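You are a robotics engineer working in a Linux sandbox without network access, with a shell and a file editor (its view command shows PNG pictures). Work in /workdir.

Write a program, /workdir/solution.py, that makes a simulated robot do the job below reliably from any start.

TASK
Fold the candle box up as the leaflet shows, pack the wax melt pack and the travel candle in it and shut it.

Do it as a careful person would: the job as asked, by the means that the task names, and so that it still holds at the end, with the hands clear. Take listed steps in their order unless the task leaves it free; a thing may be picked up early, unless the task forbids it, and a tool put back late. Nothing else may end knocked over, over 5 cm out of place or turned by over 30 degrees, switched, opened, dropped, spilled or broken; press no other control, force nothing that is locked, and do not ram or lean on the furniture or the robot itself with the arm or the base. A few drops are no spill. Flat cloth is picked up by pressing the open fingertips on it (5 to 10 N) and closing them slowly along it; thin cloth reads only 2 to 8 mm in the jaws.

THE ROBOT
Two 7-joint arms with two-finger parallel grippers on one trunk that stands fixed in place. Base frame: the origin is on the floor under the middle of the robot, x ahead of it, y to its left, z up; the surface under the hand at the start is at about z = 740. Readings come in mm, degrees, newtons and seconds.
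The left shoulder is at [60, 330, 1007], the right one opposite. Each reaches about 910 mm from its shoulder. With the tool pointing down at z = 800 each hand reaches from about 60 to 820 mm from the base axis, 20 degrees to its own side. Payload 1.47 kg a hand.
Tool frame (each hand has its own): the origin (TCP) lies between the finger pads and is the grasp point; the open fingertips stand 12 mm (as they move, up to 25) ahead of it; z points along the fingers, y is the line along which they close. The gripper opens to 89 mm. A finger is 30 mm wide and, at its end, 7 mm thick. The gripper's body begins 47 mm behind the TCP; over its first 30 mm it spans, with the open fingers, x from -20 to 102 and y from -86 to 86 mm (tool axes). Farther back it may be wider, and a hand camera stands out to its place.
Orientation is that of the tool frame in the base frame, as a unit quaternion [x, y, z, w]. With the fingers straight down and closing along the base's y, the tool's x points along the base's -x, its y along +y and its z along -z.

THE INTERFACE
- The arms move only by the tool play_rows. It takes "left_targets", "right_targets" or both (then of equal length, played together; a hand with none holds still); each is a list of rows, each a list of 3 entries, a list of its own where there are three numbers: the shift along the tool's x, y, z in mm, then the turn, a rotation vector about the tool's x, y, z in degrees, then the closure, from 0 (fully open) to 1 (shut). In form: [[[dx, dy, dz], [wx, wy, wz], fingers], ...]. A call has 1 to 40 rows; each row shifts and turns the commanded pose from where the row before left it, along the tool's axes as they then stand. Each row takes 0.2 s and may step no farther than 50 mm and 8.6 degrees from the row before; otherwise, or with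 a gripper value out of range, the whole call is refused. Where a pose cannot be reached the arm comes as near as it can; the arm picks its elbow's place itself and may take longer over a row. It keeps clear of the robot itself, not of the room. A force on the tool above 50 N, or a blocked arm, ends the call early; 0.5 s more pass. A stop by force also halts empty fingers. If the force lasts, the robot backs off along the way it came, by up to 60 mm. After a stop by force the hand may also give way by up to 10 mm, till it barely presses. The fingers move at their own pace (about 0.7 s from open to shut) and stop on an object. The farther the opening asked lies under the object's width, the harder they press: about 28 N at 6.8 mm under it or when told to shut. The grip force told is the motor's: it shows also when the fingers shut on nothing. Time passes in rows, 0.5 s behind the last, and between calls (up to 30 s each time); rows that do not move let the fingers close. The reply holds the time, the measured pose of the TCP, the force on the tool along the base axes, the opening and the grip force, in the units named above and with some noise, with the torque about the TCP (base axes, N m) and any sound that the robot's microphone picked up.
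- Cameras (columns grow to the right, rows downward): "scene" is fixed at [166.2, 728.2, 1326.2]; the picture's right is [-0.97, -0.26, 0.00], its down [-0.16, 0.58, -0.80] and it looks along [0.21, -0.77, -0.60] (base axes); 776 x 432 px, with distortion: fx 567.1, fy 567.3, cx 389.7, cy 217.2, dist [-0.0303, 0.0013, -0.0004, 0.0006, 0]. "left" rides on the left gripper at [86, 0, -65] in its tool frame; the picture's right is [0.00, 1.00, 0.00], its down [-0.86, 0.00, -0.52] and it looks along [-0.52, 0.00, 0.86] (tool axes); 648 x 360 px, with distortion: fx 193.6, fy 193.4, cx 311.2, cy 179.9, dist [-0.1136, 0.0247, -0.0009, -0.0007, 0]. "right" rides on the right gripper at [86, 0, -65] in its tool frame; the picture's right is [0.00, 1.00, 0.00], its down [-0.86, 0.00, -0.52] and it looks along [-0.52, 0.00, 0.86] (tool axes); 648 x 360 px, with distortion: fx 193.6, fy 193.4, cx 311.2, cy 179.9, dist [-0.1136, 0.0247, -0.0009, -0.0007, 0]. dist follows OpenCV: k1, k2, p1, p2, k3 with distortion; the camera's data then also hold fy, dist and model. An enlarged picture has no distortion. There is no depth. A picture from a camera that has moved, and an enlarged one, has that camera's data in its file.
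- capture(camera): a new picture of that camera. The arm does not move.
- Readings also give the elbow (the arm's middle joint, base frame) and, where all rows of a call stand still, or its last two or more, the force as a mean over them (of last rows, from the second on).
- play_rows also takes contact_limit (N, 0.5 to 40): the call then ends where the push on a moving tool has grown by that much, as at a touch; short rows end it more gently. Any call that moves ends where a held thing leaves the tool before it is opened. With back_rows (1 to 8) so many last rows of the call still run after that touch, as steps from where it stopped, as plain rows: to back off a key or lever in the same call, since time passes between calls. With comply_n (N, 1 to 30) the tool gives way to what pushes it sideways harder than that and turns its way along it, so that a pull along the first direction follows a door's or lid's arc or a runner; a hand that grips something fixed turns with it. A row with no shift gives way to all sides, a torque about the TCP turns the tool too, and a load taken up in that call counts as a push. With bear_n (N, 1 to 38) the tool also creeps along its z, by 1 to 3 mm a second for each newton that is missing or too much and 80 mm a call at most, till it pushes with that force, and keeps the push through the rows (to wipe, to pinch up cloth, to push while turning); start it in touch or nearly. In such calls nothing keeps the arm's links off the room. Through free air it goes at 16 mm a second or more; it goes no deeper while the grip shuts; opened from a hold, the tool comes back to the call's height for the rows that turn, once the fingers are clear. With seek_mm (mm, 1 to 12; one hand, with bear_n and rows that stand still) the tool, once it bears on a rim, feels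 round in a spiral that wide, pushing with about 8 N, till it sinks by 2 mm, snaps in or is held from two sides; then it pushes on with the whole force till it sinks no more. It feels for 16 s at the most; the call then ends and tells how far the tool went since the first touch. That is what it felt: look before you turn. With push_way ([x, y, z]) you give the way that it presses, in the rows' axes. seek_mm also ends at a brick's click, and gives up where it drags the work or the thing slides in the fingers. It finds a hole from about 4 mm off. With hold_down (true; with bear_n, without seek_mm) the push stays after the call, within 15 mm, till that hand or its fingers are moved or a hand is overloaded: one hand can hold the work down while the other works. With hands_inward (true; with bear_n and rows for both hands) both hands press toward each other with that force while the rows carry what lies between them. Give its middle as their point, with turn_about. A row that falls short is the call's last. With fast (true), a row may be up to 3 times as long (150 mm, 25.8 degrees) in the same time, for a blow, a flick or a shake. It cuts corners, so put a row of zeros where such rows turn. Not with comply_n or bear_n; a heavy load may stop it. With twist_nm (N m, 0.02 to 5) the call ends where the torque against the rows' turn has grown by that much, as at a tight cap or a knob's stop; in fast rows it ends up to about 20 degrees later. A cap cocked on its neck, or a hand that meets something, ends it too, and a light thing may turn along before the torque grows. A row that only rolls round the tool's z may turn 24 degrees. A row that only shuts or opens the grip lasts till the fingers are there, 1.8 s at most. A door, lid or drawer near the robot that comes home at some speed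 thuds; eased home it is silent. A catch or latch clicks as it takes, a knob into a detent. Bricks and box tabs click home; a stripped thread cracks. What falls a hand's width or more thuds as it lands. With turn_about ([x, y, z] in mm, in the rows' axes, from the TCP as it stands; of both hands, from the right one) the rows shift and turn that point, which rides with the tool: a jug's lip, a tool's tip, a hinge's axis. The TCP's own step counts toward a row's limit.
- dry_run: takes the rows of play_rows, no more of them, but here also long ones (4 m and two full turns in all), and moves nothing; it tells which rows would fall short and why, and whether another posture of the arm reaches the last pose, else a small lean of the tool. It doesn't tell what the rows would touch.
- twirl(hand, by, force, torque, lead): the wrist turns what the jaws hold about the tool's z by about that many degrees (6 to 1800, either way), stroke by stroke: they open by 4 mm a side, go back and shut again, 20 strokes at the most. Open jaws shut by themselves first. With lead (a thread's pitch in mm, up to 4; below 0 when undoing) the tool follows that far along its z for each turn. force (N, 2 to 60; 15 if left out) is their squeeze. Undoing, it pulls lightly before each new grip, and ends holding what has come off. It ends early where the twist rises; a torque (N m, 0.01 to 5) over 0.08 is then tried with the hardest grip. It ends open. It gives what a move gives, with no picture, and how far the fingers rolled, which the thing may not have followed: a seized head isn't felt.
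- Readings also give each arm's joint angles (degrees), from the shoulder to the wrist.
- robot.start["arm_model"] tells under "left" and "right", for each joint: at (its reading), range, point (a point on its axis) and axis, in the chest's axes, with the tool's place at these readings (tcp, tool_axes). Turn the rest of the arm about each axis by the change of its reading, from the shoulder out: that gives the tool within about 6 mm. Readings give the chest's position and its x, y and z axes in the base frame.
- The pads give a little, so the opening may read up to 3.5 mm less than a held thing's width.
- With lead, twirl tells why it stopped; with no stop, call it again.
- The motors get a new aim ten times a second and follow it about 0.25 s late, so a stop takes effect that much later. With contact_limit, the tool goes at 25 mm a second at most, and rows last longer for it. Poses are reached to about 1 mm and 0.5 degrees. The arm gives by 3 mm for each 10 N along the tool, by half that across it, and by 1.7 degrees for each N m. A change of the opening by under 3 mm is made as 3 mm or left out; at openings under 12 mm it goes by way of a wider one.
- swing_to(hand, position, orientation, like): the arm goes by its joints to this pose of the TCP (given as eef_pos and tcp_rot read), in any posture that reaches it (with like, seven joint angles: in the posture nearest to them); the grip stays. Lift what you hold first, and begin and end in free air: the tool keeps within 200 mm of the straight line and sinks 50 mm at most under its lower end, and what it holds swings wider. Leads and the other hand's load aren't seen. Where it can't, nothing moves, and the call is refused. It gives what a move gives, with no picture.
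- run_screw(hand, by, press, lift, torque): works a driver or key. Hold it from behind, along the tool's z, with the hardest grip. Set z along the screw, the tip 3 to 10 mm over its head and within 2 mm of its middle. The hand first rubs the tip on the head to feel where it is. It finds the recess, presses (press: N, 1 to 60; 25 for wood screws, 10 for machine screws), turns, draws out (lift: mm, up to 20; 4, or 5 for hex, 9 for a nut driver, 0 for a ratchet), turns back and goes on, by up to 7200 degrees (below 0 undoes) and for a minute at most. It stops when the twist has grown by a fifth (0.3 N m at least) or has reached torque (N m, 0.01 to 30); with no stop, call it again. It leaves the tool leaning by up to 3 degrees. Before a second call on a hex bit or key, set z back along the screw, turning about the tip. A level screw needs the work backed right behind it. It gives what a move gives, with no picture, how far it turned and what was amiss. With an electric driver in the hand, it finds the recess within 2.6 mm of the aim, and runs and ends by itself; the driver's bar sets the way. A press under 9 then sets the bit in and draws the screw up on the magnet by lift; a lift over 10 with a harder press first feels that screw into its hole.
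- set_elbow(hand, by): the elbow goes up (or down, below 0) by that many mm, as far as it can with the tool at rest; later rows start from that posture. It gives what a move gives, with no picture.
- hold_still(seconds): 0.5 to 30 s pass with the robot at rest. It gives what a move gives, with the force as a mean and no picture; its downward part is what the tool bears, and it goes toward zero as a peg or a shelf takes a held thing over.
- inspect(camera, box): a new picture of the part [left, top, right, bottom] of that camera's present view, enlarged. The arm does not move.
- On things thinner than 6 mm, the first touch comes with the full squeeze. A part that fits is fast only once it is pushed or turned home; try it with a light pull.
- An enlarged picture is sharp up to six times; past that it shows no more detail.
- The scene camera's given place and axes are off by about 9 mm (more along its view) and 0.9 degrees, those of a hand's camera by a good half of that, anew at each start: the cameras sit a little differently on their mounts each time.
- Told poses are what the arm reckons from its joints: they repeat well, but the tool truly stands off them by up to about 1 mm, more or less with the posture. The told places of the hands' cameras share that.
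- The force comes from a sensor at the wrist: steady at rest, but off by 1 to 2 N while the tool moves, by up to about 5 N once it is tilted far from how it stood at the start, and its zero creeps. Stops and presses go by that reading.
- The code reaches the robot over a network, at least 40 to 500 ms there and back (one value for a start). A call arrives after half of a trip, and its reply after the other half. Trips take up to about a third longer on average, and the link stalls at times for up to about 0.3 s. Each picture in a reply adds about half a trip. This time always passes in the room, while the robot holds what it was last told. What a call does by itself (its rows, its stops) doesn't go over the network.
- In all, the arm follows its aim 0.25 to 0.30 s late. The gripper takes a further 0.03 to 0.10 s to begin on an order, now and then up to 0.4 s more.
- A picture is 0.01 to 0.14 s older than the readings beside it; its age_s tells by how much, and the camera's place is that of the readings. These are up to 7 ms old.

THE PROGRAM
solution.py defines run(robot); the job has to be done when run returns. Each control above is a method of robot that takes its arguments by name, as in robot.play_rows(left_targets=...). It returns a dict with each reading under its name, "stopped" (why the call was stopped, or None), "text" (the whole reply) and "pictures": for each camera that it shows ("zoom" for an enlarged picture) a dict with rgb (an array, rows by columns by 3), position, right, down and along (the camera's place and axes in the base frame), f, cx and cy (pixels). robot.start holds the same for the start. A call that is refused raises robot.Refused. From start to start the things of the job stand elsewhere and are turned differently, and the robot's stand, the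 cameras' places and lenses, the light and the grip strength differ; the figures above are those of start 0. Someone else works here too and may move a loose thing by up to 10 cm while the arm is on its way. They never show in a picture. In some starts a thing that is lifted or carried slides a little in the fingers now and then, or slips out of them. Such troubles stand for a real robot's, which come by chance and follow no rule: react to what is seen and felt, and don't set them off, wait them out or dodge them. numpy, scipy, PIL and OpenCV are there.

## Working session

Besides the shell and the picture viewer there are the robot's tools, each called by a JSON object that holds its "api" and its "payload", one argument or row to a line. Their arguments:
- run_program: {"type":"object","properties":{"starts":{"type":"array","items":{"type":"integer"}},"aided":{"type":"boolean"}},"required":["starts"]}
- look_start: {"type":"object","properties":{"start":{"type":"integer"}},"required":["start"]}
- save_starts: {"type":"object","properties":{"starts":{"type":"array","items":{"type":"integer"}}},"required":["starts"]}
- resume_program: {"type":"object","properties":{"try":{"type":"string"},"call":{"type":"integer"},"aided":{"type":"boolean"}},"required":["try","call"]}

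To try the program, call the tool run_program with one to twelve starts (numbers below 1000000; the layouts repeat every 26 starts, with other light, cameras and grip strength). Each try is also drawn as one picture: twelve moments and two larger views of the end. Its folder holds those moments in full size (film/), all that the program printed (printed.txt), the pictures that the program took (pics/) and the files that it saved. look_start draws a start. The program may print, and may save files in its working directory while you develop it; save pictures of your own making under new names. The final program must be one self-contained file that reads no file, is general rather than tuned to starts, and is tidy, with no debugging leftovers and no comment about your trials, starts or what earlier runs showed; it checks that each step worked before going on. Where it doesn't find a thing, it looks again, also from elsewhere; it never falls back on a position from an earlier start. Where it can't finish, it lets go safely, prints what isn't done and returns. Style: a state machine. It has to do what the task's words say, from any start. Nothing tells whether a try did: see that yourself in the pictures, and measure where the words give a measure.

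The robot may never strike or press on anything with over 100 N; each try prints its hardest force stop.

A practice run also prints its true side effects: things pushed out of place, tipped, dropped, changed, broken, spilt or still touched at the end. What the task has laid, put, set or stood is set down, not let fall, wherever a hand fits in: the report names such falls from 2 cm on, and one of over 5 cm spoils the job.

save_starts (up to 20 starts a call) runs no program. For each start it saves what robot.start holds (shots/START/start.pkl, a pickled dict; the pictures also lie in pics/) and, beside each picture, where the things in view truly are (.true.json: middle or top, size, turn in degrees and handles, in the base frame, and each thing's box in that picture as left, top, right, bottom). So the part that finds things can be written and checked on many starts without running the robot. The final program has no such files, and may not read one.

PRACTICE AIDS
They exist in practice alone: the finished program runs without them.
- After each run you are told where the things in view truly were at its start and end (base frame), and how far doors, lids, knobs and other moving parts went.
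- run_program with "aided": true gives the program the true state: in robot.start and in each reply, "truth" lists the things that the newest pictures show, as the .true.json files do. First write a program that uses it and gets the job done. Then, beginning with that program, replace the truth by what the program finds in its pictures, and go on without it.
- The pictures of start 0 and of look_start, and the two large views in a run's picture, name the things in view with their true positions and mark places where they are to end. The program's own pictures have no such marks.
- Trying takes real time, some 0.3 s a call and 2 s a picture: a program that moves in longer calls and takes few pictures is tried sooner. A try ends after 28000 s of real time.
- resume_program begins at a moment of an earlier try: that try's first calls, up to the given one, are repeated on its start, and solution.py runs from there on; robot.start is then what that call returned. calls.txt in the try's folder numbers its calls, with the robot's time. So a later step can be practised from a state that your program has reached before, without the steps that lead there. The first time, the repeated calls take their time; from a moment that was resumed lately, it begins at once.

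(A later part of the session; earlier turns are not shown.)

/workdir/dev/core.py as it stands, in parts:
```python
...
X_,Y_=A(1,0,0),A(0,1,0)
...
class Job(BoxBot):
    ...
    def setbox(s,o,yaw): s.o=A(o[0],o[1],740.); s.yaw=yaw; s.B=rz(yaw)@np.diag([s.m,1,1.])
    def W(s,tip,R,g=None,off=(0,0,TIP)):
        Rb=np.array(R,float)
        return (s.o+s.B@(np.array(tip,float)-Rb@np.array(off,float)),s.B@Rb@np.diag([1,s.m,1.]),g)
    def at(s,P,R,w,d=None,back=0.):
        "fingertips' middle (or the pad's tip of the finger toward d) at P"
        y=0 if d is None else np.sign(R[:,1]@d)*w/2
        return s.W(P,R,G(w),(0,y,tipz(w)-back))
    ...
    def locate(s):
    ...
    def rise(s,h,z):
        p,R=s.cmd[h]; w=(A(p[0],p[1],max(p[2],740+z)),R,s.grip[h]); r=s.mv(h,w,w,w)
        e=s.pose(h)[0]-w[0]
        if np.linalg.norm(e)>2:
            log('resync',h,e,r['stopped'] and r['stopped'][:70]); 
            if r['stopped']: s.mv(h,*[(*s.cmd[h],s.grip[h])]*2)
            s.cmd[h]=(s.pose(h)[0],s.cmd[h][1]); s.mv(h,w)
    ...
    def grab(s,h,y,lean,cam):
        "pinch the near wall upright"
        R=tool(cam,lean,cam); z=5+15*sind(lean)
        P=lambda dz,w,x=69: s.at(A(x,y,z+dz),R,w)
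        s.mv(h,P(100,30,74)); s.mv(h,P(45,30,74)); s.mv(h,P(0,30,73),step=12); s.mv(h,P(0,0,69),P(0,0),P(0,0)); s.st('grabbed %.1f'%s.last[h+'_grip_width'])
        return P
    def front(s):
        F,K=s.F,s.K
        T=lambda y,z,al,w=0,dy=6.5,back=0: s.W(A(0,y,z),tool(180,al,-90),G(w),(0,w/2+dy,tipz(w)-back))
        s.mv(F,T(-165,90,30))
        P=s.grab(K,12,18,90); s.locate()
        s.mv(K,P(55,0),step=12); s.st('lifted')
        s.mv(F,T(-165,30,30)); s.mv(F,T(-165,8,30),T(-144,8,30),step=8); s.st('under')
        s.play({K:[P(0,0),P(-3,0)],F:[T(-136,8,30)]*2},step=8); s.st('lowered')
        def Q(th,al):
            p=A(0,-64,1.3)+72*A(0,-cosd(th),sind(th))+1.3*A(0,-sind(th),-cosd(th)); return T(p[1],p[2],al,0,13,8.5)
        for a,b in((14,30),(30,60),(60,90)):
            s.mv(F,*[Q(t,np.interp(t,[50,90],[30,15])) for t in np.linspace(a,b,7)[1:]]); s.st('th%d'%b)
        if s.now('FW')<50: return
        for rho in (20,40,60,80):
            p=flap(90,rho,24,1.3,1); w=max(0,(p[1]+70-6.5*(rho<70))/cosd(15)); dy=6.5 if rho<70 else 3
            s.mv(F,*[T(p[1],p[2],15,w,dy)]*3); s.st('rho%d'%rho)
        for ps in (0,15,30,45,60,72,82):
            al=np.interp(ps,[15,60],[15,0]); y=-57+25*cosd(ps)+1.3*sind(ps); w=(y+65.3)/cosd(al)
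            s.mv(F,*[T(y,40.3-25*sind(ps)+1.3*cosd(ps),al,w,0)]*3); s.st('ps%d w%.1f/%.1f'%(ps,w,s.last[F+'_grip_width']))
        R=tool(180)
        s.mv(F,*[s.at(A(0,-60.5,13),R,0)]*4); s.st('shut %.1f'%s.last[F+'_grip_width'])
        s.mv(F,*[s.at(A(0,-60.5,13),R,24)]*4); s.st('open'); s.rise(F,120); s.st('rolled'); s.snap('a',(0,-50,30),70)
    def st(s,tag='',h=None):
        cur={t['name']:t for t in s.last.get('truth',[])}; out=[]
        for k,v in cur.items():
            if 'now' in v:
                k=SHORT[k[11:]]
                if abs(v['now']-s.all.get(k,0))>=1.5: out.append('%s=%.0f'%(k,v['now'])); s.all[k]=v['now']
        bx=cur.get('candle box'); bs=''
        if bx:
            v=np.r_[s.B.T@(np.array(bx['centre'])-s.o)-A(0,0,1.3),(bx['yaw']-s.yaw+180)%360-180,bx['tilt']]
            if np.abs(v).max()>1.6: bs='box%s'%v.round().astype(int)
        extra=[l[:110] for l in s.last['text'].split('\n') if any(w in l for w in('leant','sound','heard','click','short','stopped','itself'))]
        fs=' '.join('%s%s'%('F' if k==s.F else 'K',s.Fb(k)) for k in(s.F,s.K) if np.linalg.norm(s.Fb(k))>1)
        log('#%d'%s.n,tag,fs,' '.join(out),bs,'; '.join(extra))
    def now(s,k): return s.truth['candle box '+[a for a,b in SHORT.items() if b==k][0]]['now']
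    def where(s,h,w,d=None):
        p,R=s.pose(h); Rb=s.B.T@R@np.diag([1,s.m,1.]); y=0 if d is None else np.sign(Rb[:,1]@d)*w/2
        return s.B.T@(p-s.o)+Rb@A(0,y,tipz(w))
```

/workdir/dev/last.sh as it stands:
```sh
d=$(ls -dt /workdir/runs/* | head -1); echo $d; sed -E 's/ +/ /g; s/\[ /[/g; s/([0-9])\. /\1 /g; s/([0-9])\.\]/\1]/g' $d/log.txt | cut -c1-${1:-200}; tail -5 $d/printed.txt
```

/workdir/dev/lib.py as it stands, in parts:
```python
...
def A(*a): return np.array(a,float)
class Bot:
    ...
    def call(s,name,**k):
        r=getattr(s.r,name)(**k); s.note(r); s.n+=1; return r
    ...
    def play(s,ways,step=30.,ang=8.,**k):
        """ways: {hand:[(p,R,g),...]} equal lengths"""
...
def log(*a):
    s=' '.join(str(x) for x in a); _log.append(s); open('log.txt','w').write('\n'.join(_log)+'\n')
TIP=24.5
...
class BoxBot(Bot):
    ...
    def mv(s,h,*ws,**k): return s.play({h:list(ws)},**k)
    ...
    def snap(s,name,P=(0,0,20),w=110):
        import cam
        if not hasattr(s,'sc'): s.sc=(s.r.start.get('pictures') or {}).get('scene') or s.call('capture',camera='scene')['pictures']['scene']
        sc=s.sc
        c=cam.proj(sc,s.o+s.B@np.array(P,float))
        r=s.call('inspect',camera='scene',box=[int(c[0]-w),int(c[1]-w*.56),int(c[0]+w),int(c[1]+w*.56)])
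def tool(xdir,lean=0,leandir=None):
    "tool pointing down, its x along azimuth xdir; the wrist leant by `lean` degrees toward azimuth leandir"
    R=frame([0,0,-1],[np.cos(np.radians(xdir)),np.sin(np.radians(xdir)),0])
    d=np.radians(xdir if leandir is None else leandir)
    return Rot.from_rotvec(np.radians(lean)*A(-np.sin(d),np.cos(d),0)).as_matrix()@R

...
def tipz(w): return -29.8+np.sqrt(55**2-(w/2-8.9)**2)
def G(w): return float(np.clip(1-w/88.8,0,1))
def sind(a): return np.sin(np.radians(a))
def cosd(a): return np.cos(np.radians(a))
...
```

```bash
cd /workdir; cat > solution.py <<'E'
import sys; sys.path.insert(0,'/workdir/dev')
from core import *
def run(robot):
    s=Job(robot); s.setbox((431,7),180); F,K=s.F,s.K; s.st('begin')
    T=lambda y,z,al,w=0,dy=6.5,back=0: s.W(A(0,y,z),tool(180,al,-90),G(w),(0,w/2+dy,tipz(w)-back))
    def look():
        s.call('inspect',camera='left',box=[240,90,400,200]); log('lead',s.where(F,s.last[F+'_grip_width'],Y_),'trail',s.where(F,s.last[F+'_grip_width'],-Y_))
    look()
    for ps in (15,30,45,60,72,82):
        al=np.interp(ps,[15,60],[15,0]); y=-57+25*cosd(ps)+1.3*sind(ps); w=(y+65.3)/cosd(al)
        s.mv(F,*[T(y+3,40.3-25*sind(ps)+1.3*cosd(ps),al,w,0)]*3); s.st('ps%d w%.1f/%.1f'%(ps,w,s.last[F+'_grip_width'])); look()
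    R=tool(180)
    s.mv(F,*[s.at(A(0,-58,17),R,0)]*4); s.st('shut %.1f'%s.last[F+'_grip_width']); look()
    s.mv(F,*[s.at(A(0,-58,13),R,0)]*4); s.st('shut %.1f'%s.last[F+'_grip_width']); look()
    s.mv(F,*[s.at(A(0,-58,13),R,24)]*4); s.st('open'); look()
E
```

```text
(no output)
```

{"api": "resume_program", "payload": {
  "try": "036_start8",
  "call": 139,
  "aided": true
}}

```text
start 8: the program ran to its end; ended at 375 s after 19 calls; force stops 0; side effects: candle box is still touched; candle box inner is still touched; candle box right side is still touched; picture: runs/037_start8/film.png
truly, at the start (base frame, mm): candle box middle [436.0, -4.0, 741.0], turned 170.0 degrees; wax melt pack middle [610.0, -216.0, 752.0], turned 137.0 degrees; candle box inside top [436.0, -6.0, 743.0], turned 170.0 degrees; travel candle middle [617.0, 73.0, 754.0], turned -82.0 degrees; candle box lid middle [407.0, -164.0, 741.0], turned to -0.0 degrees (shut 90.0, open 0.0); candle box lid flap middle [393.0, -237.0, 741.0], turned to 0.0 degrees (shut 90.0, open 0.0); candle box left lid wing middle [484.0, -181.0, 741.0], turned to 0.0 degrees (shut 90.0, open 0.0); candle box right lid wing middle [329.0, -152.0, 741.0], turned to 0.0 degrees (shut 90.0, open 0.0); candle box back wall middle [421.0, -87.0, 741.0], turned to -0.0 degrees (shut 90.0, open 0.0); candle box left back ear middle [508.0, -102.0, 741.0], turned to 0.0 degrees (shut 90.0, open 0.0); yellow t-shirt middle [440.0, 286.0, 768.0], its own corners (two of the hem, then the upper outer ends) [[377.0, 304.0, 742.0], [406.0, 217.0, 742.0], [436.0, 190.0, 741.0], [396.0, 368.0, 741.0]], the middle of its top edge [540.0, 265.0, 742.0], 20% lying open; candle box right back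 ear middle [334.0, -70.0, 741.0], turned to 0.0 degrees (shut 90.0, open 0.0); candle box inner wall middle [459.0, 123.0, 741.0], turned to 0.0 degrees (shut 90.0, open 0.0); candle box wall top middle [455.0, 101.0, 741.0], turned to 0.0 degrees (shut 90.0, open 0.0); candle box right front ear middle [364.0, 95.0, 741.0], turned to -0.0 degrees (shut 90.0, open 0.0); candle box front wall middle [451.0, 78.0, 741.0], turned to -0.0 degrees (shut 90.0, open 0.0)
truly, at the end (base frame, mm): candle box middle [430.0, 10.0, 742.0], turned -179.0 degrees; wax melt pack middle [610.0, -216.0, 752.0], turned 137.0 degrees; candle box inside top [430.0, 8.0, 743.0], turned -179.0 degrees; travel candle middle [617.0, 73.0, 754.0], turned -82.0 degrees; candle box wall top middle [429.0, 72.0, 780.0], turned to 98.1 degrees (shut 90.0, open 0.0); candle box inner wall middle [429.0, 57.0, 765.0], turned to 45.3 degrees (shut 90.0, open 0.0); candle box right side middle [361.0, 9.0, 761.0], turned to 90.1 degrees (shut 90.0, open 0.0); candle box front wall middle [429.0, 75.0, 761.0], turned to 87.9 degrees (shut 90.0, open 0.0); candle box left front ear middle [474.0, 72.0, 761.0], turned to 89.4 degrees (shut 90.0, open 0.0); candle box right back ear middle [384.0, -54.0, 761.0], turned to 82.7 degrees (shut 90.0, open 0.0); candle box left side middle [499.0, 11.0, 761.0], turned to 90.0 degrees (shut 90.0, open 0.0); candle box back wall middle [431.0, -74.0, 742.0], turned to -0.0 degrees (shut 90.0, open 0.0); candle box left back ear middle [478.0, -53.0, 761.0], turned to 82.5 degrees (shut 90.0, open 0.0); candle box right lid wing middle [354.0, -156.0, 742.0], turned to 1.2 degrees (shut 90.0, open 0.0); candle box lid middle [433.0, -152.0, 742.0], turned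 to 0.0 degrees (shut 90.0, open 0.0); candle box left lid wing middle [511.0, -153.0, 742.0], turned to 1.4 degrees (shut 90.0, open 0.0)
truly, parts that move: candle box lid turns from 90 (shut) to 0 (open) degrees: -0 at the start, -0 to -0 on the way, 0 at the end; candle box lid flap turns from 90 (shut) to 0 (open) degrees: 0 at the start, 0 to 0 on the way, 0 at the end; candle box left lid wing turns from 90 (shut) to 0 (open) degrees: 0 at the start, 0 to 1.4 on the way, 1.4 at the end; candle box right lid wing turns from 90 (shut) to 0 (open) degrees: 0 at the start, 0 to 1.3 on the way, 1.2 at the end; candle box back wall turns from 90 (shut) to 0 (open) degrees: -0 at the start, -0 to -0 on the way, -0 at the end; candle box left back ear turns from 90 (shut) to 0 (open) degrees: 0 at the start, 0 to 82.6 on the way, 82.5 at the end; candle box right back ear turns from 90 (shut) to 0 (open) degrees: 0 at the start, 0 to 82.7 on the way, 82.7 at the end; candle box inner wall turns from 90 (shut) to 0 (open) degrees: 0 at the start, 0 to 45.3 on the way, 45.3 at the end
```

```bash
cd /workdir; sh dev/last.sh 230; cat > dev/sheet.py <<'E'
import sys,glob,os
from PIL import Image
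d=sorted(glob.glob('/workdir/runs/*'),key=os.path.getmtime)[-1]
pat=sys.argv[1] if len(sys.argv)>1 else 'zoom'; n=int(sys.argv[2]) if len(sys.argv)>2 else 9; cols=int(sys.argv[3]) if len(sys.argv)>3 else 3
fs=sorted(glob.glob(d+'/pics/*%s*.png'%pat))[-n:]; print([os.path.basename(f) for f in fs])
W=1260//cols; ims=[Image.open(f).convert('RGB') for f in fs]; ims=[i.resize((W,int(W*i.height/i.width))) for i in ims]; H=max(i.height for i in ims)
S=Image.new('RGB',(W*cols,H*((len(ims)+cols-1)//cols)))
for k,i in enumerate(ims): S.paste(i,(k%cols*W,k//cols*H))
S.save('/tmp/sheet.png')
E
python dev/sheet.py zoom 12 3
```

```text
/workdir/runs/037_start8
#0 begin F[0.2 0.1 4.7] K[-2.1 -0.5 1.9] RS=90 IW=6 WT=96 FW=80 RBE=83 LFE=89 RFE=89 LS=89 LBE=82 
lead [-0.6 -30.6 41.9] trail [-0.6 -65.7 32.4]
#2 ps15 w33.9/36.0 F[-0.2 0.1 7.8] K[-1.2 0.1 4.7] FW=88 LFE=96 
lead [-0.6 -28.5 37.8] trail [-0.6 -63.3 28.4]
#4 ps30 w31.1/33.9 F[0.9 -1 10.3] K[-1.3 -0.1 4.8] IW=13 FW=90 LS=92 
lead [-0.7 -29.6 32.4] trail [-0.7 -63 26.5]
#6 ps45 w27.0/29.0 F[0.6 2.6 9 ] K[-1.4 0.5 4.4] WT=99 IW=23 
lead [-0.7 -31.7 26.9] trail [-0.8 -60.6 24.1]
#8 ps60 w21.9/24.1 F[0.3 3.9 7.9] K[-1.4 -1 3.7] IW=34 LFE=92 
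lead [-0.2 -35.2 22.6] trail [-0.2 -59.3 22.4]
#10 ps72 w17.3/23.4 F[1.8 6 11.7] K[-1.9 -1.5 2.6] LFE=90 
lead [-0.2 -35.9 22.2] trail [-0.1 -59.3 22 ]
#12 ps82 w13.1/23.4 F[2.6 8.5 12.9] K[-1.5 -1.5 3.4] IW=37 
lead [-0.1 -36.5 22.4] trail [-0.3 -59.9 22.1]
#14 shut 23.4 F[2.5 8.9 12.8] K[-2.1 -2.2 3 ] IW=39 FW=88 
lead [-0.1 -38.1 22.5] trail [-0.3 -61.5 22.2]
#16 shut 23.4 F[5.1 7.2 20.2] K[-2.3 -2.3 3 ] 
lead [-0.3 -38 22.2] trail [-0.5 -61.4 21.9]
#18 open F[1.4 10.6 10.1] K[-2.4 -4.7 2.2] IW=45 LS=90 box[1 -3 1 1 0] 
lead [-0.6 -38 17.1] trail [-0.6 -65.5 16.9]
['180_zoom.png', '182_zoom.png', '184_zoom.png', '186_zoom.png', '188_zoom.png', '190_zoom.png', '193_zoom.png', '195_zoom.png', '197_zoom.png', '199_zoom.png']
```

View /tmp/sheet.png

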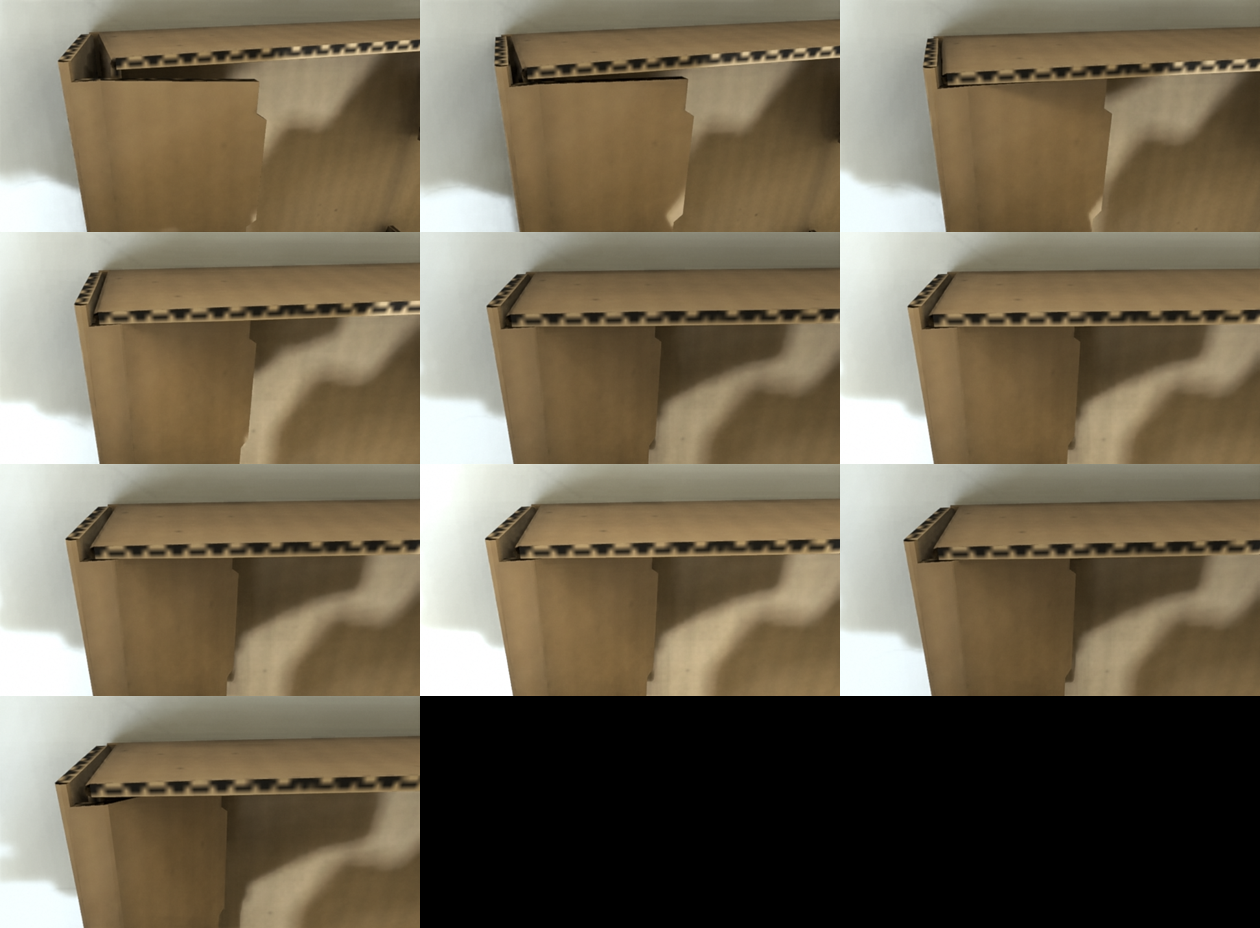

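```bash
cd /workdir
cat > solution.py <<'E'
import sys; sys.path.insert(0,'/workdir/dev')
from core import *
def run(robot):
    s=Job(robot); s.setbox((431,7),180); F,K=s.F,s.K; s.st('begin')
    T=lambda y,z,al,w=0,dy=6.5,back=0: s.W(A(0,y,z),tool(180,al,-90),G(w),(0,w/2+dy,tipz(w)-back))
    def C(ps,r,low):
        y=-56+r*cosd(ps)+1.3*sind(ps); z=41-r*sind(ps)+1.3*cosd(ps)
        return T(y,z,0,0,-6.5,0) if low else T(y,z,0,0,-13,8.5)
    s.mv(F,T(-45,41,0),C(3,26,1),step=3); s.st('out')
    for ps,r,low in ((15,26,1),(30,27,1),(45,29,1),(53,31,1),(65,23,0),(78,25,0),(90,26,0),(100,27,0),(108,28,0)):
        s.mv(F,*[C(ps,r,low)]*3,step=3); s.st('ps%d %s'%(ps,s.where(F,0)))
    s.mv(F,C(80,26,0),C(60,26,0),step=4); s.st('back'); s.rise(F,120); s.st('rolled'); s.snap('a',(0,-50,30),70)
E
```

```text
(no output)
```

{"api": "resume_program", "payload": {
  "try": "036_start8",
  "call": 137,
  "aided": true
}}

```text
start 8: the program ran to its end; ended at 371 s after 15 calls; force stops 0; side effects: candle box is still touched; candle box right side is still touched; picture: runs/038_start8/film.png
truly, at the start (base frame, mm): candle box middle [436.0, -4.0, 741.0], turned 170.0 degrees; wax melt pack middle [610.0, -216.0, 752.0], turned 137.0 degrees; candle box inside top [436.0, -6.0, 743.0], turned 170.0 degrees; travel candle middle [617.0, 73.0, 754.0], turned -82.0 degrees; candle box lid middle [407.0, -164.0, 741.0], turned to -0.0 degrees (shut 90.0, open 0.0); candle box lid flap middle [393.0, -237.0, 741.0], turned to 0.0 degrees (shut 90.0, open 0.0); candle box left lid wing middle [484.0, -181.0, 741.0], turned to 0.0 degrees (shut 90.0, open 0.0); candle box right lid wing middle [329.0, -152.0, 741.0], turned to 0.0 degrees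 (shut 90.0, open 0.0); candle box back wall middle [421.0, -87.0, 741.0], turned to -0.0 degrees (shut 90.0, open 0.0); candle box left back ear middle [508.0, -102.0, 741.0], turned to 0.0 degrees (shut 90.0, open 0.0); yellow t-shirt middle [440.0, 286.0, 768.0], its own corners (two of the hem, then the upper outer ends) [[377.0, 304.0, 742.0], [406.0, 217.0, 742.0], [436.0, 190.0, 741.0], [396.0, 368.0, 741.0]], the middle of its top edge [540.0, 265.0, 742.0], 20% lying open; candle box right back ear middle [334.0, -70.0, 741.0], turned to 0.0 degrees (shut 90.0, open 0.0); candle box inner wall middle [459.0, 123.0, 741.0], turned to 0.0 degrees (shut 90.0, open 0.0); candle box wall top middle [455.0, 101.0, 741.0], turned to 0.0 degrees (shut 90.0, open 0.0); candle box right front ear middle [364.0, 95.0, 741.0], turned to -0.0 degrees (shut 90.0, open 0.0); candle box front wall middle [451.0, 78.0, 741.0], turned to -0.0 degrees (shut 90.0, open 0.0)
truly, at the end (base frame, mm): candle box middle [429.0, 6.0, 742.0], turned -180.0 degrees; wax melt pack middle [610.0, -216.0, 752.0], turned 137.0 degrees; candle box inside top [429.0, 5.0, 743.0], turned -180.0 degrees; travel candle middle [617.0, 73.0, 754.0], turned -82.0 degrees; candle box right side middle [360.0, 6.0, 761.0], turned to 90.2 degrees (shut 90.0, open 0.0); candle box right back ear middle [383.0, -58.0, 761.0], turned to 82.7 degrees (shut 90.0, open 0.0); candle box inner wall middle [429.0, 76.0, 790.0], turned to 33.0 degrees (shut 90.0, open 0.0); candle box right front ear middle [384.0, 68.0, 761.0], turned to 87.1 degrees (shut 90.0, open 0.0); candle box back wall middle [430.0, -78.0, 742.0], turned to 0.0 degrees (shut 90.0, open 0.0); candle box wall top middle [429.0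, 93.0, 776.0], turned to 58.0 degrees (shut 90.0, open 0.0); candle box left front ear middle [477.0, 70.0, 765.0], turned to 83.5 degrees (shut 90.0, open 0.0); candle box front wall middle [429.0, 82.0, 757.0], turned to 52.4 degrees (shut 90.0, open 0.0); candle box left side middle [501.0, 7.0, 761.0], turned to 80.5 degrees (shut 90.0, open 0.0); candle box left back ear middle [480.0, -57.0, 764.0], turned to 82.5 degrees (shut 90.0, open 0.0); candle box right lid wing middle [351.0, -159.0, 742.0], turned to 1.2 degrees (shut 90.0, open 0.0); candle box lid middle [430.0, -156.0, 742.0], turned to -0.0 degrees (shut 90.0, open 0.0)
truly, parts that move: candle box lid turns from 90 (shut) to 0 (open) degrees: -0 at the start, -0 to -0 on the way, -0 at the end; candle box lid flap turns from 90 (shut) to 0 (open) degrees: 0 at the start, 0 to 0 on the way, 0 at the end; candle box left lid wing turns from 90 (shut) to 0 (open) degrees: 0 at the start, 0 to 0 on the way, 0 at the end; candle box right lid wing turns from 90 (shut) to 0 (open) degrees: 0 at the start, 0 to 1.3 on the way, 1.2 at the end; candle box back wall turns from 90 (shut) to 0 (open) degrees: -0 at the start, -0 to -0 on the way, 0 at the end; candle box left back ear turns from 90 (shut) to 0 (open) degrees: 0 at the start, 0 to 82.6 on the way, 82.5 at the end; candle box right back ear turns from 90 (shut) to 0 (open) degrees: 0 at the start, 0 to 82.7 on the way, 82.7 at the end; candle box inner wall turns from 90 (shut) to 0 (open) degrees: 0 at the start, 0 to 59.6 on the way, 33 at the end
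```

```bash
cd /workdir; sh dev/last.sh 230
```

```text
/workdir/runs/038_start8
#0 begin F[3.2 -0.9 16.5] K[-3.4 0.5 0.9] RS=90 WT=96 IW=2 FW=89 RBE=83 RFE=90 LFE=94 LS=90 LBE=82 box[-1 2 1 -1 0] 
#1 out F[-0.3 -0.6 2.6] K[-1.6 2.2 4.1] IW=9 FW=91 box[0 2 1 0 0] 
#2 ps15 [0.5 -25.5 29.2] F[-0.2 0.5 4.6] K[-1.3 1.6 5 ] IW=14 WT=98 LFE=92 
#3 ps30 [0.7 -27 22.8] F[-0.1 1 5.5] K[-0.9 1.7 5.6] IW=27 
#4 ps45 [0.6 -28.2 16.6] F[0.2 2.4 6.3] K[-1.4 0.9 3 ] IW=40 LFE=90 
#5 ps53 [0.4 -30 11.2] F[0.1 2.9 4.6] K[-1.1 0.3 4.4] IW=50 
#6 ps65 [0.3 -30.6 8 ] F[-0.2 4.6 6.5] K[-0.9 0.1 4.6] IW=55 
#7 ps78 [0.6 -31.6 7.3] F[1.9 7.8 11 ] K[-2.3 -2.2 1.8] 
#8 ps90 [0.6 -34.5 6.9] F[2.8 11 13.5] K[-1.6 -3.3 4.3] IW=58 FW=88 box[1 -2 1 1 0] 
#9 ps100 [0.3 -37 6.9] F[3.2 13.7 13.2] K[-2.6 -6.2 4 ] box[1 -5 1 1 0] 
#10 ps108 [0.9 -39.3 6.9] F[3.6 16 12.9] K[-4.9 -10.6 -1.6] box[1 -7 1 2 0] 
#11 back F[-0.5 1.8 2.3] K[-0.2 -2.9 3.1] WT=97 box[2 -3 1 1 0] 
resync left [-1.5 3.2 -9.2] None
#13 rolled K[-0.3 -0 4.9] IW=33 RFE=87 WT=58 LFE=84 FW=52 LS=80 box[2 1 1 0 0] 
```

```bash
cd /workdir
python - <<'E'
s=open('dev/core.py').read()
a=s.index('    def front(s):'); b=s.index("    def st(s,tag")
new='''    def front(s,x0=-33):
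        F,K=s.F,s.K
        T=lambda y,z,al,dy=6.5,back=0: s.W(A(x0,y,z),tool(180,al,-90),1,(0,dy,TIP-back))
        s.mv(F,T(-170,90,30))
        P=s.grab(K,12,18,90); s.locate()
        s.mv(K,P(66,0),step=15); s.st('lifted')
        s.mv(F,T(-170,30,30)); s.mv(F,T(-168,8,30),T(-147,8,30),step=8); s.st('under')
        s.play({K:[P(0,0),P(-7,0),P(-7,0)],F:[T(-139,8,30)]*3},step=8); s.st('lowered')
        def Q(th,al):
            p=A(0,-64,1.3)+np.interp(th,[14,50],[75,72])*A(0,-cosd(th),sind(th))+1.3*A(0,-sind(th),-cosd(th)); return T(p[1],p[2],al,13,8.5)
        s.mv(F,*[Q(t,np.interp(t,[50,90],[30,15])) for t in np.linspace(14,90,19)[1:]]); s.st('th90')
        if s.now('FW')<50: return
        def C(th,r,al,dy,back=0):
            e=lambda a: A(-cosd(a),sind(a))
            p=A(-63,40.3)+7*e(min(th,140))+r*e(th)+1.3*e(th-90); return T(*p,al,dy,back)
        s.mv(F,*[C(t,27,np.interp(t,[110,170],[15,0]),6.5) for t in range(110,181,10)],step=3); s.st('flat')
        s.mv(F,C(184,22,0,-6.5),step=3); s.st('shift')
        for th,r,low in ((195,24,1),(210,27,1),(225,31,1),(233,35,1),(245,25,0),(258,25,0),(270,25,0),(282,26,0)):
            s.mv(F,*[C(th,r,0,-6.5) if low else C(th,r,0,-13,8.5)]*3,step=3); s.st('th%d %s'%(th,s.where(F,0)))
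        s.mv(F,*[T(-63,-2,0,-13)]*4,step=3); s.st('stand %s'%s.where(F,0))
        s.mv(K,*[P(0,26)]*3); s.st('let go'); s.mv(K,P(70,26))
        R=tool(90,33,0); Z=lambda z: s.at(A(54,-60.5,z),R,0)
        s.mv(K,Z(75),Z(55)); s.st('above %s'%s.where(K,0))
        for z in (47,44,41,38):
            s.mv(K,*[Z(z)]*3,step=3); s.st('press %d'%z)
        s.mv(K,Z(90),step=10); s.st('off')
        s.mv(F,T(-52,6,0,-13),step=4); s.st('free'); s.rise(F,120); s.st('rolled'); s.snap('a',(0,-50,30),70)
'''
open('dev/core.py','w').write(s[:a]+new+s[b:])
E
cat > solution.py <<'E'
import sys; sys.path.insert(0,'/workdir/dev')
from core import *
def run(robot):
    s=Job(robot); s.locate(); s.rise(s.K,110)
    s.front()
E
```

```text
(no output)
```

{"api": "resume_program", "payload": {
  "try": "026_start8",
  "call": 108,
  "aided": true
}}

```text
start 8: the program ran to its end; ended at 320 s after 14 calls; force stops 0; side effects: candle box inner is still touched; candle box right side is still touched; picture: runs/039_start8/film.png
truly, at the start (base frame, mm): candle box middle [436.0, -4.0, 741.0], turned 170.0 degrees; wax melt pack middle [610.0, -216.0, 752.0], turned 137.0 degrees; candle box inside top [436.0, -6.0, 743.0], turned 170.0 degrees; travel candle middle [617.0, 73.0, 754.0], turned -82.0 degrees; candle box lid middle [407.0, -164.0, 741.0], turned to -0.0 degrees (shut 90.0, open 0.0); candle box lid flap middle [393.0, -237.0, 741.0], turned to 0.0 degrees (shut 90.0, open 0.0); candle box left lid wing middle [484.0, -181.0, 741.0], turned to 0.0 degrees (shut 90.0, open 0.0); candle box right lid wing middle [329.0, -152.0, 741.0], turned to 0.0 degrees (shut 90.0, open 0.0); candle box back wall middle [421.0, -87.0, 741.0],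 turned to -0.0 degrees (shut 90.0, open 0.0); candle box left back ear middle [508.0, -102.0, 741.0], turned to 0.0 degrees (shut 90.0, open 0.0); yellow t-shirt middle [440.0, 286.0, 768.0], its own corners (two of the hem, then the upper outer ends) [[377.0, 304.0, 742.0], [406.0, 217.0, 742.0], [436.0, 190.0, 741.0], [396.0, 368.0, 741.0]], the middle of its top edge [540.0, 265.0, 742.0], 20% lying open; candle box right back ear middle [334.0, -70.0, 741.0], turned to 0.0 degrees (shut 90.0, open 0.0); candle box inner wall middle [459.0, 123.0, 741.0], turned to 0.0 degrees (shut 90.0, open 0.0); candle box wall top middle [455.0, 101.0, 741.0], turned to 0.0 degrees (shut 90.0, open 0.0); candle box right front ear middle [364.0, 95.0, 741.0], turned to -0.0 degrees (shut 90.0, open 0.0); candle box front wall middle [451.0, 78.0, 741.0], turned to -0.0 degrees (shut 90.0, open 0.0)
truly, at the end (base frame, mm): candle box middle [431.0, 4.0, 741.0], turned 179.0 degrees; wax melt pack middle [610.0, -216.0, 752.0], turned 137.0 degrees; candle box inside top [431.0, 3.0, 743.0], turned 179.0 degrees; travel candle middle [617.0, 73.0, 754.0], turned -82.0 degrees; candle box right side middle [363.0, 5.0, 761.0], turned to 90.2 degrees (shut 90.0, open 0.0); candle box inner wall middle [432.0, 85.0, 793.0], turned to 11.2 degrees (shut 90.0, open 0.0); candle box right back ear middle [384.0, -59.0, 761.0], turned to 82.7 degrees (shut 90.0, open 0.0); candle box wall top middle [433.0, 95.0, 773.0], turned to 61.4 degrees (shut 90.0, open 0.0); candle box left front ear middle [482.0, 67.0, 765.0], turned to 83.4 degrees (shut 90.0, open 0.0); candle box front wall middle [432.0, 82.0, 756.0], turned to 45.4 degrees (shut 90.0, open 0.0); candle box right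 front ear middle [387.0, 67.0, 761.0], turned to 86.4 degrees (shut 90.0, open 0.0); candle box back wall middle [430.0, -79.0, 742.0], turned to 0.0 degrees (shut 90.0, open 0.0); candle box left side middle [505.0, 3.0, 761.0], turned to 78.1 degrees (shut 90.0, open 0.0); candle box left back ear middle [482.0, -60.0, 765.0], turned to 82.6 degrees (shut 90.0, open 0.0); candle box right lid wing middle [351.0, -159.0, 742.0], turned to 1.3 degrees (shut 90.0, open 0.0); candle box lid middle [429.0, -158.0, 742.0], turned to -0.0 degrees (shut 90.0, open 0.0)
truly, parts that move: candle box lid turns from 90 (shut) to 0 (open) degrees: -0 at the start, -0 to -0 on the way, -0 at the end; candle box lid flap turns from 90 (shut) to 0 (open) degrees: 0 at the start, 0 to 0 on the way, 0 at the end; candle box left lid wing turns from 90 (shut) to 0 (open) degrees: 0 at the start, 0 to 0 on the way, 0 at the end; candle box right lid wing turns from 90 (shut) to 0 (open) degrees: 0 at the start, 0 to 1.3 on the way, 1.3 at the end; candle box back wall turns from 90 (shut) to 0 (open) degrees: -0 at the start, -0 to -0 on the way, 0 at the end; candle box left back ear turns from 90 (shut) to 0 (open) degrees: 0 at the start, 0 to 82.6 on the way, 82.6 at the end; candle box right back ear turns from 90 (shut) to 0 (open) degrees: 0 at the start, 0 to 82.7 on the way, 82.7 at the end; candle box inner wall turns from 90 (shut) to 0 (open) degrees: 0 at the start, 0 to 11.3 on the way, 11.2 at the end
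```

```bash
cd /workdir; sh dev/last.sh 230
```

```text
/workdir/runs/039_start8
locate [432 8.5] 180.1 6
resync right [-1.3 -1.2 -13 ] None
#8 grabbed 2.8 RS=90 RBE=83 RFE=82 LBE=83 LS=78 LFE=83 
locate [431 8] 180.0 5
#10 lifted RS=66 box[6 0 39 0 24] 
#12 under F[-1.3 -3.2 0.5] K[1.1 3.2 0.4] box[6 2 38 0 24] 
#13 lowered F[-2.9 -6.7 1.1] K[6.9 10.9 19.1] RS=91 IW=6 WT=6 FW=5 box[1 5 0 -1 0] 
#14 th90 F[-0.7 -1.7 1.4] K[4 7.2 15.7] IW=11 WT=61 FW=45 RFE=86 box[0 4 0 -1 0] 
```

```bash
cd /workdir; python - <<'E'
s=open('dev/core.py').read()
a=s.index("        s.mv(K,P(66,0),step=15)"); b=s.index("        if s.now('FW')<50: return")
new='''        s.mv(K,P(78,0),step=15); s.st('lifted')
        def Q(th,dy=0):
            e=lambda a: A(-cosd(a),sind(a))
            p=A(-64+dy,1.3)+87.3*e(th)+1.3*e(th-90)-15*e(max(th,60)); return T(*p,np.interp(th,[60,90],[30,15]),13,8.5)
        s.mv(F,T(-170,30,30)); s.mv(F,Q(22,-28),Q(22,-7),step=8); s.st('under')
        s.play({K:[P(33,0),P(15,0),P(0,0),P(-7,0),P(-7,0)],F:[Q(22,-7),Q(22,-4),Q(22,1),Q(22,1),Q(22,1)]},step=8); s.st('lowered')
        s.mv(F,*[Q(t,1) for t in np.linspace(22,90,18)[1:]]); s.st('th90')
'''
open('dev/core.py','w').write(s[:a]+new+s[b:])
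E
```

```text
(no output)
```

{"api": "resume_program", "payload": {
  "try": "026_start8",
  "call": 108,
  "aided": true
}}

```text
start 8: the program ran to its end; ended at 320 s after 14 calls; force stops 0; side effects: candle box inner is still touched; candle box right side is still touched; picture: runs/040_start8/film.png
truly, at the start (base frame, mm): candle box middle [436.0, -4.0, 741.0], turned 170.0 degrees; wax melt pack middle [610.0, -216.0, 752.0], turned 137.0 degrees; candle box inside top [436.0, -6.0, 743.0], turned 170.0 degrees; travel candle middle [617.0, 73.0, 754.0], turned -82.0 degrees; candle box lid middle [407.0, -164.0, 741.0], turned to -0.0 degrees (shut 90.0, open 0.0); candle box lid flap middle [393.0, -237.0, 741.0], turned to 0.0 degrees (shut 90.0, open 0.0); candle box left lid wing middle [484.0, -181.0, 741.0], turned to 0.0 degrees (shut 90.0, open 0.0); candle box right lid wing middle [329.0, -152.0, 741.0], turned to 0.0 degrees (shut 90.0, open 0.0); candle box back wall middle [421.0, -87.0, 741.0], turned to -0.0 degrees (shut 90.0, open 0.0); candle box left back ear middle [508.0, -102.0, 741.0], turned to 0.0 degrees (shut 90.0, open 0.0); yellow t-shirt middle [440.0, 286.0, 768.0], its own corners (two of the hem, then the upper outer ends) [[377.0, 304.0, 742.0], [406.0, 217.0, 742.0], [436.0, 190.0, 741.0], [396.0, 368.0, 741.0]], the middle of its top edge [540.0, 265.0, 742.0], 20% lying open; candle box right back ear middle [334.0, -70.0, 741.0], turned to 0.0 degrees (shut 90.0, open 0.0); candle box inner wall middle [459.0, 123.0, 741.0], turned to 0.0 degrees (shut 90.0, open 0.0); candle box wall top middle [455.0, 101.0, 741.0], turned to 0.0 degrees (shut 90.0, open 0.0); candle box right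 front ear middle [364.0, 95.0, 741.0], turned to -0.0 degrees (shut 90.0, open 0.0); candle box front wall middle [451.0, 78.0, 741.0], turned to -0.0 degrees (shut 90.0, open 0.0)
truly, at the end (base frame, mm): candle box middle [431.0, 5.0, 741.0], turned 179.0 degrees; wax melt pack middle [610.0, -216.0, 752.0], turned 137.0 degrees; candle box inside top [431.0, 4.0, 743.0], turned 179.0 degrees; travel candle middle [617.0, 73.0, 754.0], turned -82.0 degrees; candle box right side middle [362.0, 6.0, 761.0], turned to 90.1 degrees (shut 90.0, open 0.0); candle box inner wall middle [432.0, 84.0, 793.0], turned to 10.7 degrees (shut 90.0, open 0.0); candle box right back ear middle [384.0, -58.0, 761.0], turned to 82.7 degrees (shut 90.0, open 0.0); candle box wall top middle [432.0, 95.0, 773.0], turned to 63.4 degrees (shut 90.0, open 0.0); candle box left front ear middle [482.0, 68.0, 765.0], turned to 83.3 degrees (shut 90.0, open 0.0); candle box front wall middle [432.0, 83.0, 756.0], turned to 46.8 degrees (shut 90.0, open 0.0); candle box right front ear middle [387.0, 68.0, 761.0], turned to 86.5 degrees (shut 90.0, open 0.0); candle box back wall middle [430.0, -78.0, 742.0], turned to 0.0 degrees (shut 90.0, open 0.0); candle box left side middle [504.0, 4.0, 761.0], turned to 78.1 degrees (shut 90.0, open 0.0); candle box left back ear middle [482.0, -59.0, 765.0], turned to 82.6 degrees (shut 90.0, open 0.0); candle box right lid wing middle [351.0, -159.0, 742.0], turned to 1.3 degrees (shut 90.0, open 0.0); candle box lid middle [429.0, -157.0, 742.0], turned to -0.0 degrees (shut 90.0, open 0.0)
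truly, parts that move: candle box lid turns from 90 (shut) to 0 (open) degrees: -0 at the start, -0 to -0 on the way, -0 at the end; candle box lid flap turns from 90 (shut) to 0 (open) degrees: 0 at the start, 0 to 0 on the way, 0 at the end; candle box left lid wing turns from 90 (shut) to 0 (open) degrees: 0 at the start, 0 to 0 on the way, 0 at the end; candle box right lid wing turns from 90 (shut) to 0 (open) degrees: 0 at the start, 0 to 1.3 on the way, 1.3 at the end; candle box back wall turns from 90 (shut) to 0 (open) degrees: -0 at the start, -0 to 0.1 on the way, 0 at the end; candle box left back ear turns from 90 (shut) to 0 (open) degrees: 0 at the start, 0 to 82.6 on the way, 82.6 at the end; candle box right back ear turns from 90 (shut) to 0 (open) degrees: 0 at the start, 0 to 82.7 on the way, 82.7 at the end; candle box inner wall turns from 90 (shut) to 0 (open) degrees: 0 at the start, 0 to 10.8 on the way, 10.7 at the end
```

```bash
cd /workdir; sh dev/last.sh 230
```

```text
/workdir/runs/040_start8
locate [432 8.5] 180.1 6
resync right [-0.9 -1.4 -13.3] None
#8 grabbed 2.8 RS=90 RBE=83 RFE=82 LBE=83 LS=78 LFE=83 
locate [431 8] 180.0 5
#10 lifted RS=62 box[9 0 46 0 28] 
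#12 under F[-1.6 -2.8 -0.9] K[1.1 3.4 0.5] box[10 2 45 0 28] 
#13 lowered F[-2.2 -6.1 0.7] K[7.2 11.1 19.6] RS=91 IW=3 WT=4 FW=4 box[2 4 0 -1 0] 
#14 th90 F[-1 -1.9 1.2] K[3.9 7.4 15.9] IW=11 WT=63 FW=47 RFE=86 box[0 3 0 -1 0] 
```

```bash
cd /workdir; python - <<'E'
s=open('dev/core.py').read()
s=s.replace("T=lambda y,z,al,dy=6.5,back=0: s.W(A(x0,y,z),","T=lambda y,z,al,dy=6.5,back=0,x=x0: s.W(A(x,y,z),")
s=s.replace("s.mv(F,T(-170,90,30))\n","s.mv(F,T(-170,90,30,x=20))\n").replace("P(78,0),step=15","P(58,0),step=15").replace("s.mv(F,T(-170,30,30)); s.mv(F,Q(22,-28)","s.mv(F,T(-170,30,30,x=20)); s.mv(F,Q(22,-28)")
s=s.replace("[30,15]),13,8.5)\n        s.mv(F,T(-170,30","[30,15]),13,8.5,np.interp(th,[45,85],[20,x0]))\n        s.mv(F,T(-170,30")
s=s.replace("K:[P(33,0),P(15,0),P(0,0),P(-7,0),P(-7,0)]","K:[P(40,0),P(20,0),P(0,0),P(-7,0),P(-7,0)]").replace("F:[Q(22,-7),Q(22,-4),","F:[Q(22,-6),Q(22,-3),")
open('dev/core.py','w').write(s)
E
grep -n "def front(" -A22 dev/core.py
```

```text
142:    def front(s,x0=-33):
143-        F,K=s.F,s.K
144-        T=lambda y,z,al,dy=6.5,back=0,x=x0: s.W(A(x,y,z),tool(180,al,-90),1,(0,dy,TIP-back))
145-        s.mv(F,T(-170,90,30,x=20))
146-        P=s.grab(K,12,18,90); s.locate()
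147-        s.mv(K,P(58,0),step=15); s.st('lifted')
148-        def Q(th,dy=0):
149-            e=lambda a: A(-cosd(a),sind(a))
150-            p=A(-64+dy,1.3)+87.3*e(th)+1.3*e(th-90)-15*e(max(th,60)); return T(*p,np.interp(th,[60,90],[30,15]),13,8.5,np.interp(th,[45,85],[20,x0]))
151-        s.mv(F,T(-170,30,30,x=20)); s.mv(F,Q(22,-28),Q(22,-7),step=8); s.st('under')
152-        s.play({K:[P(40,0),P(20,0),P(0,0),P(-7,0),P(-7,0)],F:[Q(22,-6),Q(22,-3),Q(22,1),Q(22,1),Q(22,1)]},step=8); s.st('lowered')
153-        s.mv(F,*[Q(t,1) for t in np.linspace(22,90,18)[1:]]); s.st('th90')
154-        if s.now('FW')<50: return
155-        def C(th,r,al,dy,back=0):
156-            e=lambda a: A(-cosd(a),sind(a))
157-            p=A(-63,40.3)+7*e(min(th,140))+r*e(th)+1.3*e(th-90); return T(*p,al,dy,back)
158-        s.mv(F,*[C(t,27,np.interp(t,[110,170],[15,0]),6.5) for t in range(110,181,10)],step=3); s.st('flat')
159-        s.mv(F,C(184,22,0,-6.5),step=3); s.st('shift')
160-        for th,r,low in ((195,24,1),(210,27,1),(225,31,1),(233,35,1),(245,25,0),(258,25,0),(270,25,0),(282,26,0)):
161-            s.mv(F,*[C(th,r,0,-6.5) if low else C(th,r,0,-13,8.5)]*3,step=3); s.st('th%d %s'%(th,s.where(F,0)))
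162-        s.mv(F,*[T(-63,-2,0,-13)]*4,step=3); s.st('stand %s'%s.where(F,0))
163-        s.mv(K,*[P(0,26)]*3); s.st('let go'); s.mv(K,P(70,26))
164-        R=tool(90,33,0); Z=lambda z: s.at(A(54,-60.5,z),R,0)
```

{"api": "resume_program", "payload": {
  "try": "026_start8",
  "call": 108,
  "aided": true
}}

```text
start 8: the program ran to its end; ended at 365 s after 37 calls; force stops 0; side effects: none; picture: runs/041_start8/film.png
truly, at the start (base frame, mm): candle box middle [436.0, -4.0, 741.0], turned 170.0 degrees; wax melt pack middle [610.0, -216.0, 752.0], turned 137.0 degrees; candle box inside top [436.0, -6.0, 743.0], turned 170.0 degrees; travel candle middle [617.0, 73.0, 754.0], turned -82.0 degrees; candle box lid middle [407.0, -164.0, 741.0], turned to -0.0 degrees (shut 90.0, open 0.0); candle box lid flap middle [393.0, -237.0, 741.0], turned to 0.0 degrees (shut 90.0, open 0.0); candle box left lid wing middle [484.0, -181.0, 741.0], turned to 0.0 degrees (shut 90.0, open 0.0); candle box right lid wing middle [329.0, -152.0, 741.0], turned to 0.0 degrees (shut 90.0, open 0.0); candle box back wall middle [421.0, -87.0, 741.0], turned to -0.0 degrees (shut 90.0, open 0.0); candle box left back ear middle [508.0, -102.0, 741.0], turned to 0.0 degrees (shut 90.0, open 0.0); yellow t-shirt middle [440.0, 286.0, 768.0], its own corners (two of the hem, then the upper outer ends) [[377.0, 304.0, 742.0], [406.0, 217.0, 742.0], [436.0, 190.0, 741.0], [396.0, 368.0, 741.0]], the middle of its top edge [540.0, 265.0, 742.0], 20% lying open; candle box right back ear middle [334.0, -70.0, 741.0], turned to 0.0 degrees (shut 90.0, open 0.0); candle box inner wall middle [459.0, 123.0, 741.0], turned to 0.0 degrees (shut 90.0, open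 0.0); candle box wall top middle [455.0, 101.0, 741.0], turned to 0.0 degrees (shut 90.0, open 0.0); candle box right front ear middle [364.0, 95.0, 741.0], turned to -0.0 degrees (shut 90.0, open 0.0); candle box front wall middle [451.0, 78.0, 741.0], turned to -0.0 degrees (shut 90.0, open 0.0)
truly, at the end (base frame, mm): candle box middle [433.0, 31.0, 742.0], turned -176.0 degrees; wax melt pack middle [610.0, -216.0, 752.0], turned 137.0 degrees; candle box inside top [433.0, 29.0, 743.0], turned -176.0 degrees; travel candle middle [617.0, 73.0, 754.0], turned -82.0 degrees; candle box right front ear middle [380.0, 91.0, 765.0], turned to 83.2 degrees (shut 90.0, open 0.0); candle box inner wall middle [428.0, 102.0, 789.0], turned to 70.7 degrees (shut 90.0, open 0.0); candle box right side middle [361.0, 26.0, 761.0], turned to 78.9 degrees (shut 90.0, open 0.0); candle box left side middle [505.0, 36.0, 761.0], turned to 80.6 degrees (shut 90.0, open 0.0); candle box left front ear middle [477.0, 97.0, 765.0], turned to 83.5 degrees (shut 90.0, open 0.0); candle box wall top middle [427.0, 119.0, 776.0], turned to 28.0 degrees (shut 90.0, open 0.0); candle box front wall middle [428.0, 107.0, 757.0], turned to 52.7 degrees (shut 90.0, open 0.0); candle box left back ear middle [488.0, -29.0, 764.0], turned to 82.5 degrees (shut 90.0, open 0.0); candle box right back ear middle [387.0, -36.0, 765.0], turned to 82.7 degrees (shut 90.0, open 0.0); candle box back wall middle [439.0, -53.0, 742.0], turned to 0.0 degrees (shut 90.0, open 0.0); candle box lid middle [444.0, -131.0, 742.0], turned to -0.0 degrees (shut 90.0, open 0.0); candle box left lid wing middle [523.0, -128.0, 742.0], turned to 1.4 degrees (shut 90.0, open 0.0)
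truly, parts that move: candle box lid turns from 90 (shut) to 0 (open) degrees: -0 at the start, -0 to -0 on the way, -0 at the end; candle box lid flap turns from 90 (shut) to 0 (open) degrees: 0 at the start, 0 to 0 on the way, 0 at the end; candle box left lid wing turns from 90 (shut) to 0 (open) degrees: 0 at the start, 0 to 1.4 on the way, 1.4 at the end; candle box right lid wing turns from 90 (shut) to 0 (open) degrees: 0 at the start, 0 to 1.3 on the way, 1.3 at the end; candle box back wall turns from 90 (shut) to 0 (open) degrees: -0 at the start, -0.1 to 0.1 on the way, 0 at the end; candle box left back ear turns from 90 (shut) to 0 (open) degrees: 0 at the start, 0 to 82.6 on the way, 82.5 at the end; candle box right back ear turns from 90 (shut) to 0 (open) degrees: 0 at the start, 0 to 82.7 on the way, 82.7 at the end; candle box inner wall turns from 90 (shut) to 0 (open) degrees: 0 at the start, 0 to 121.9 on the way, 70.7 at the end
```

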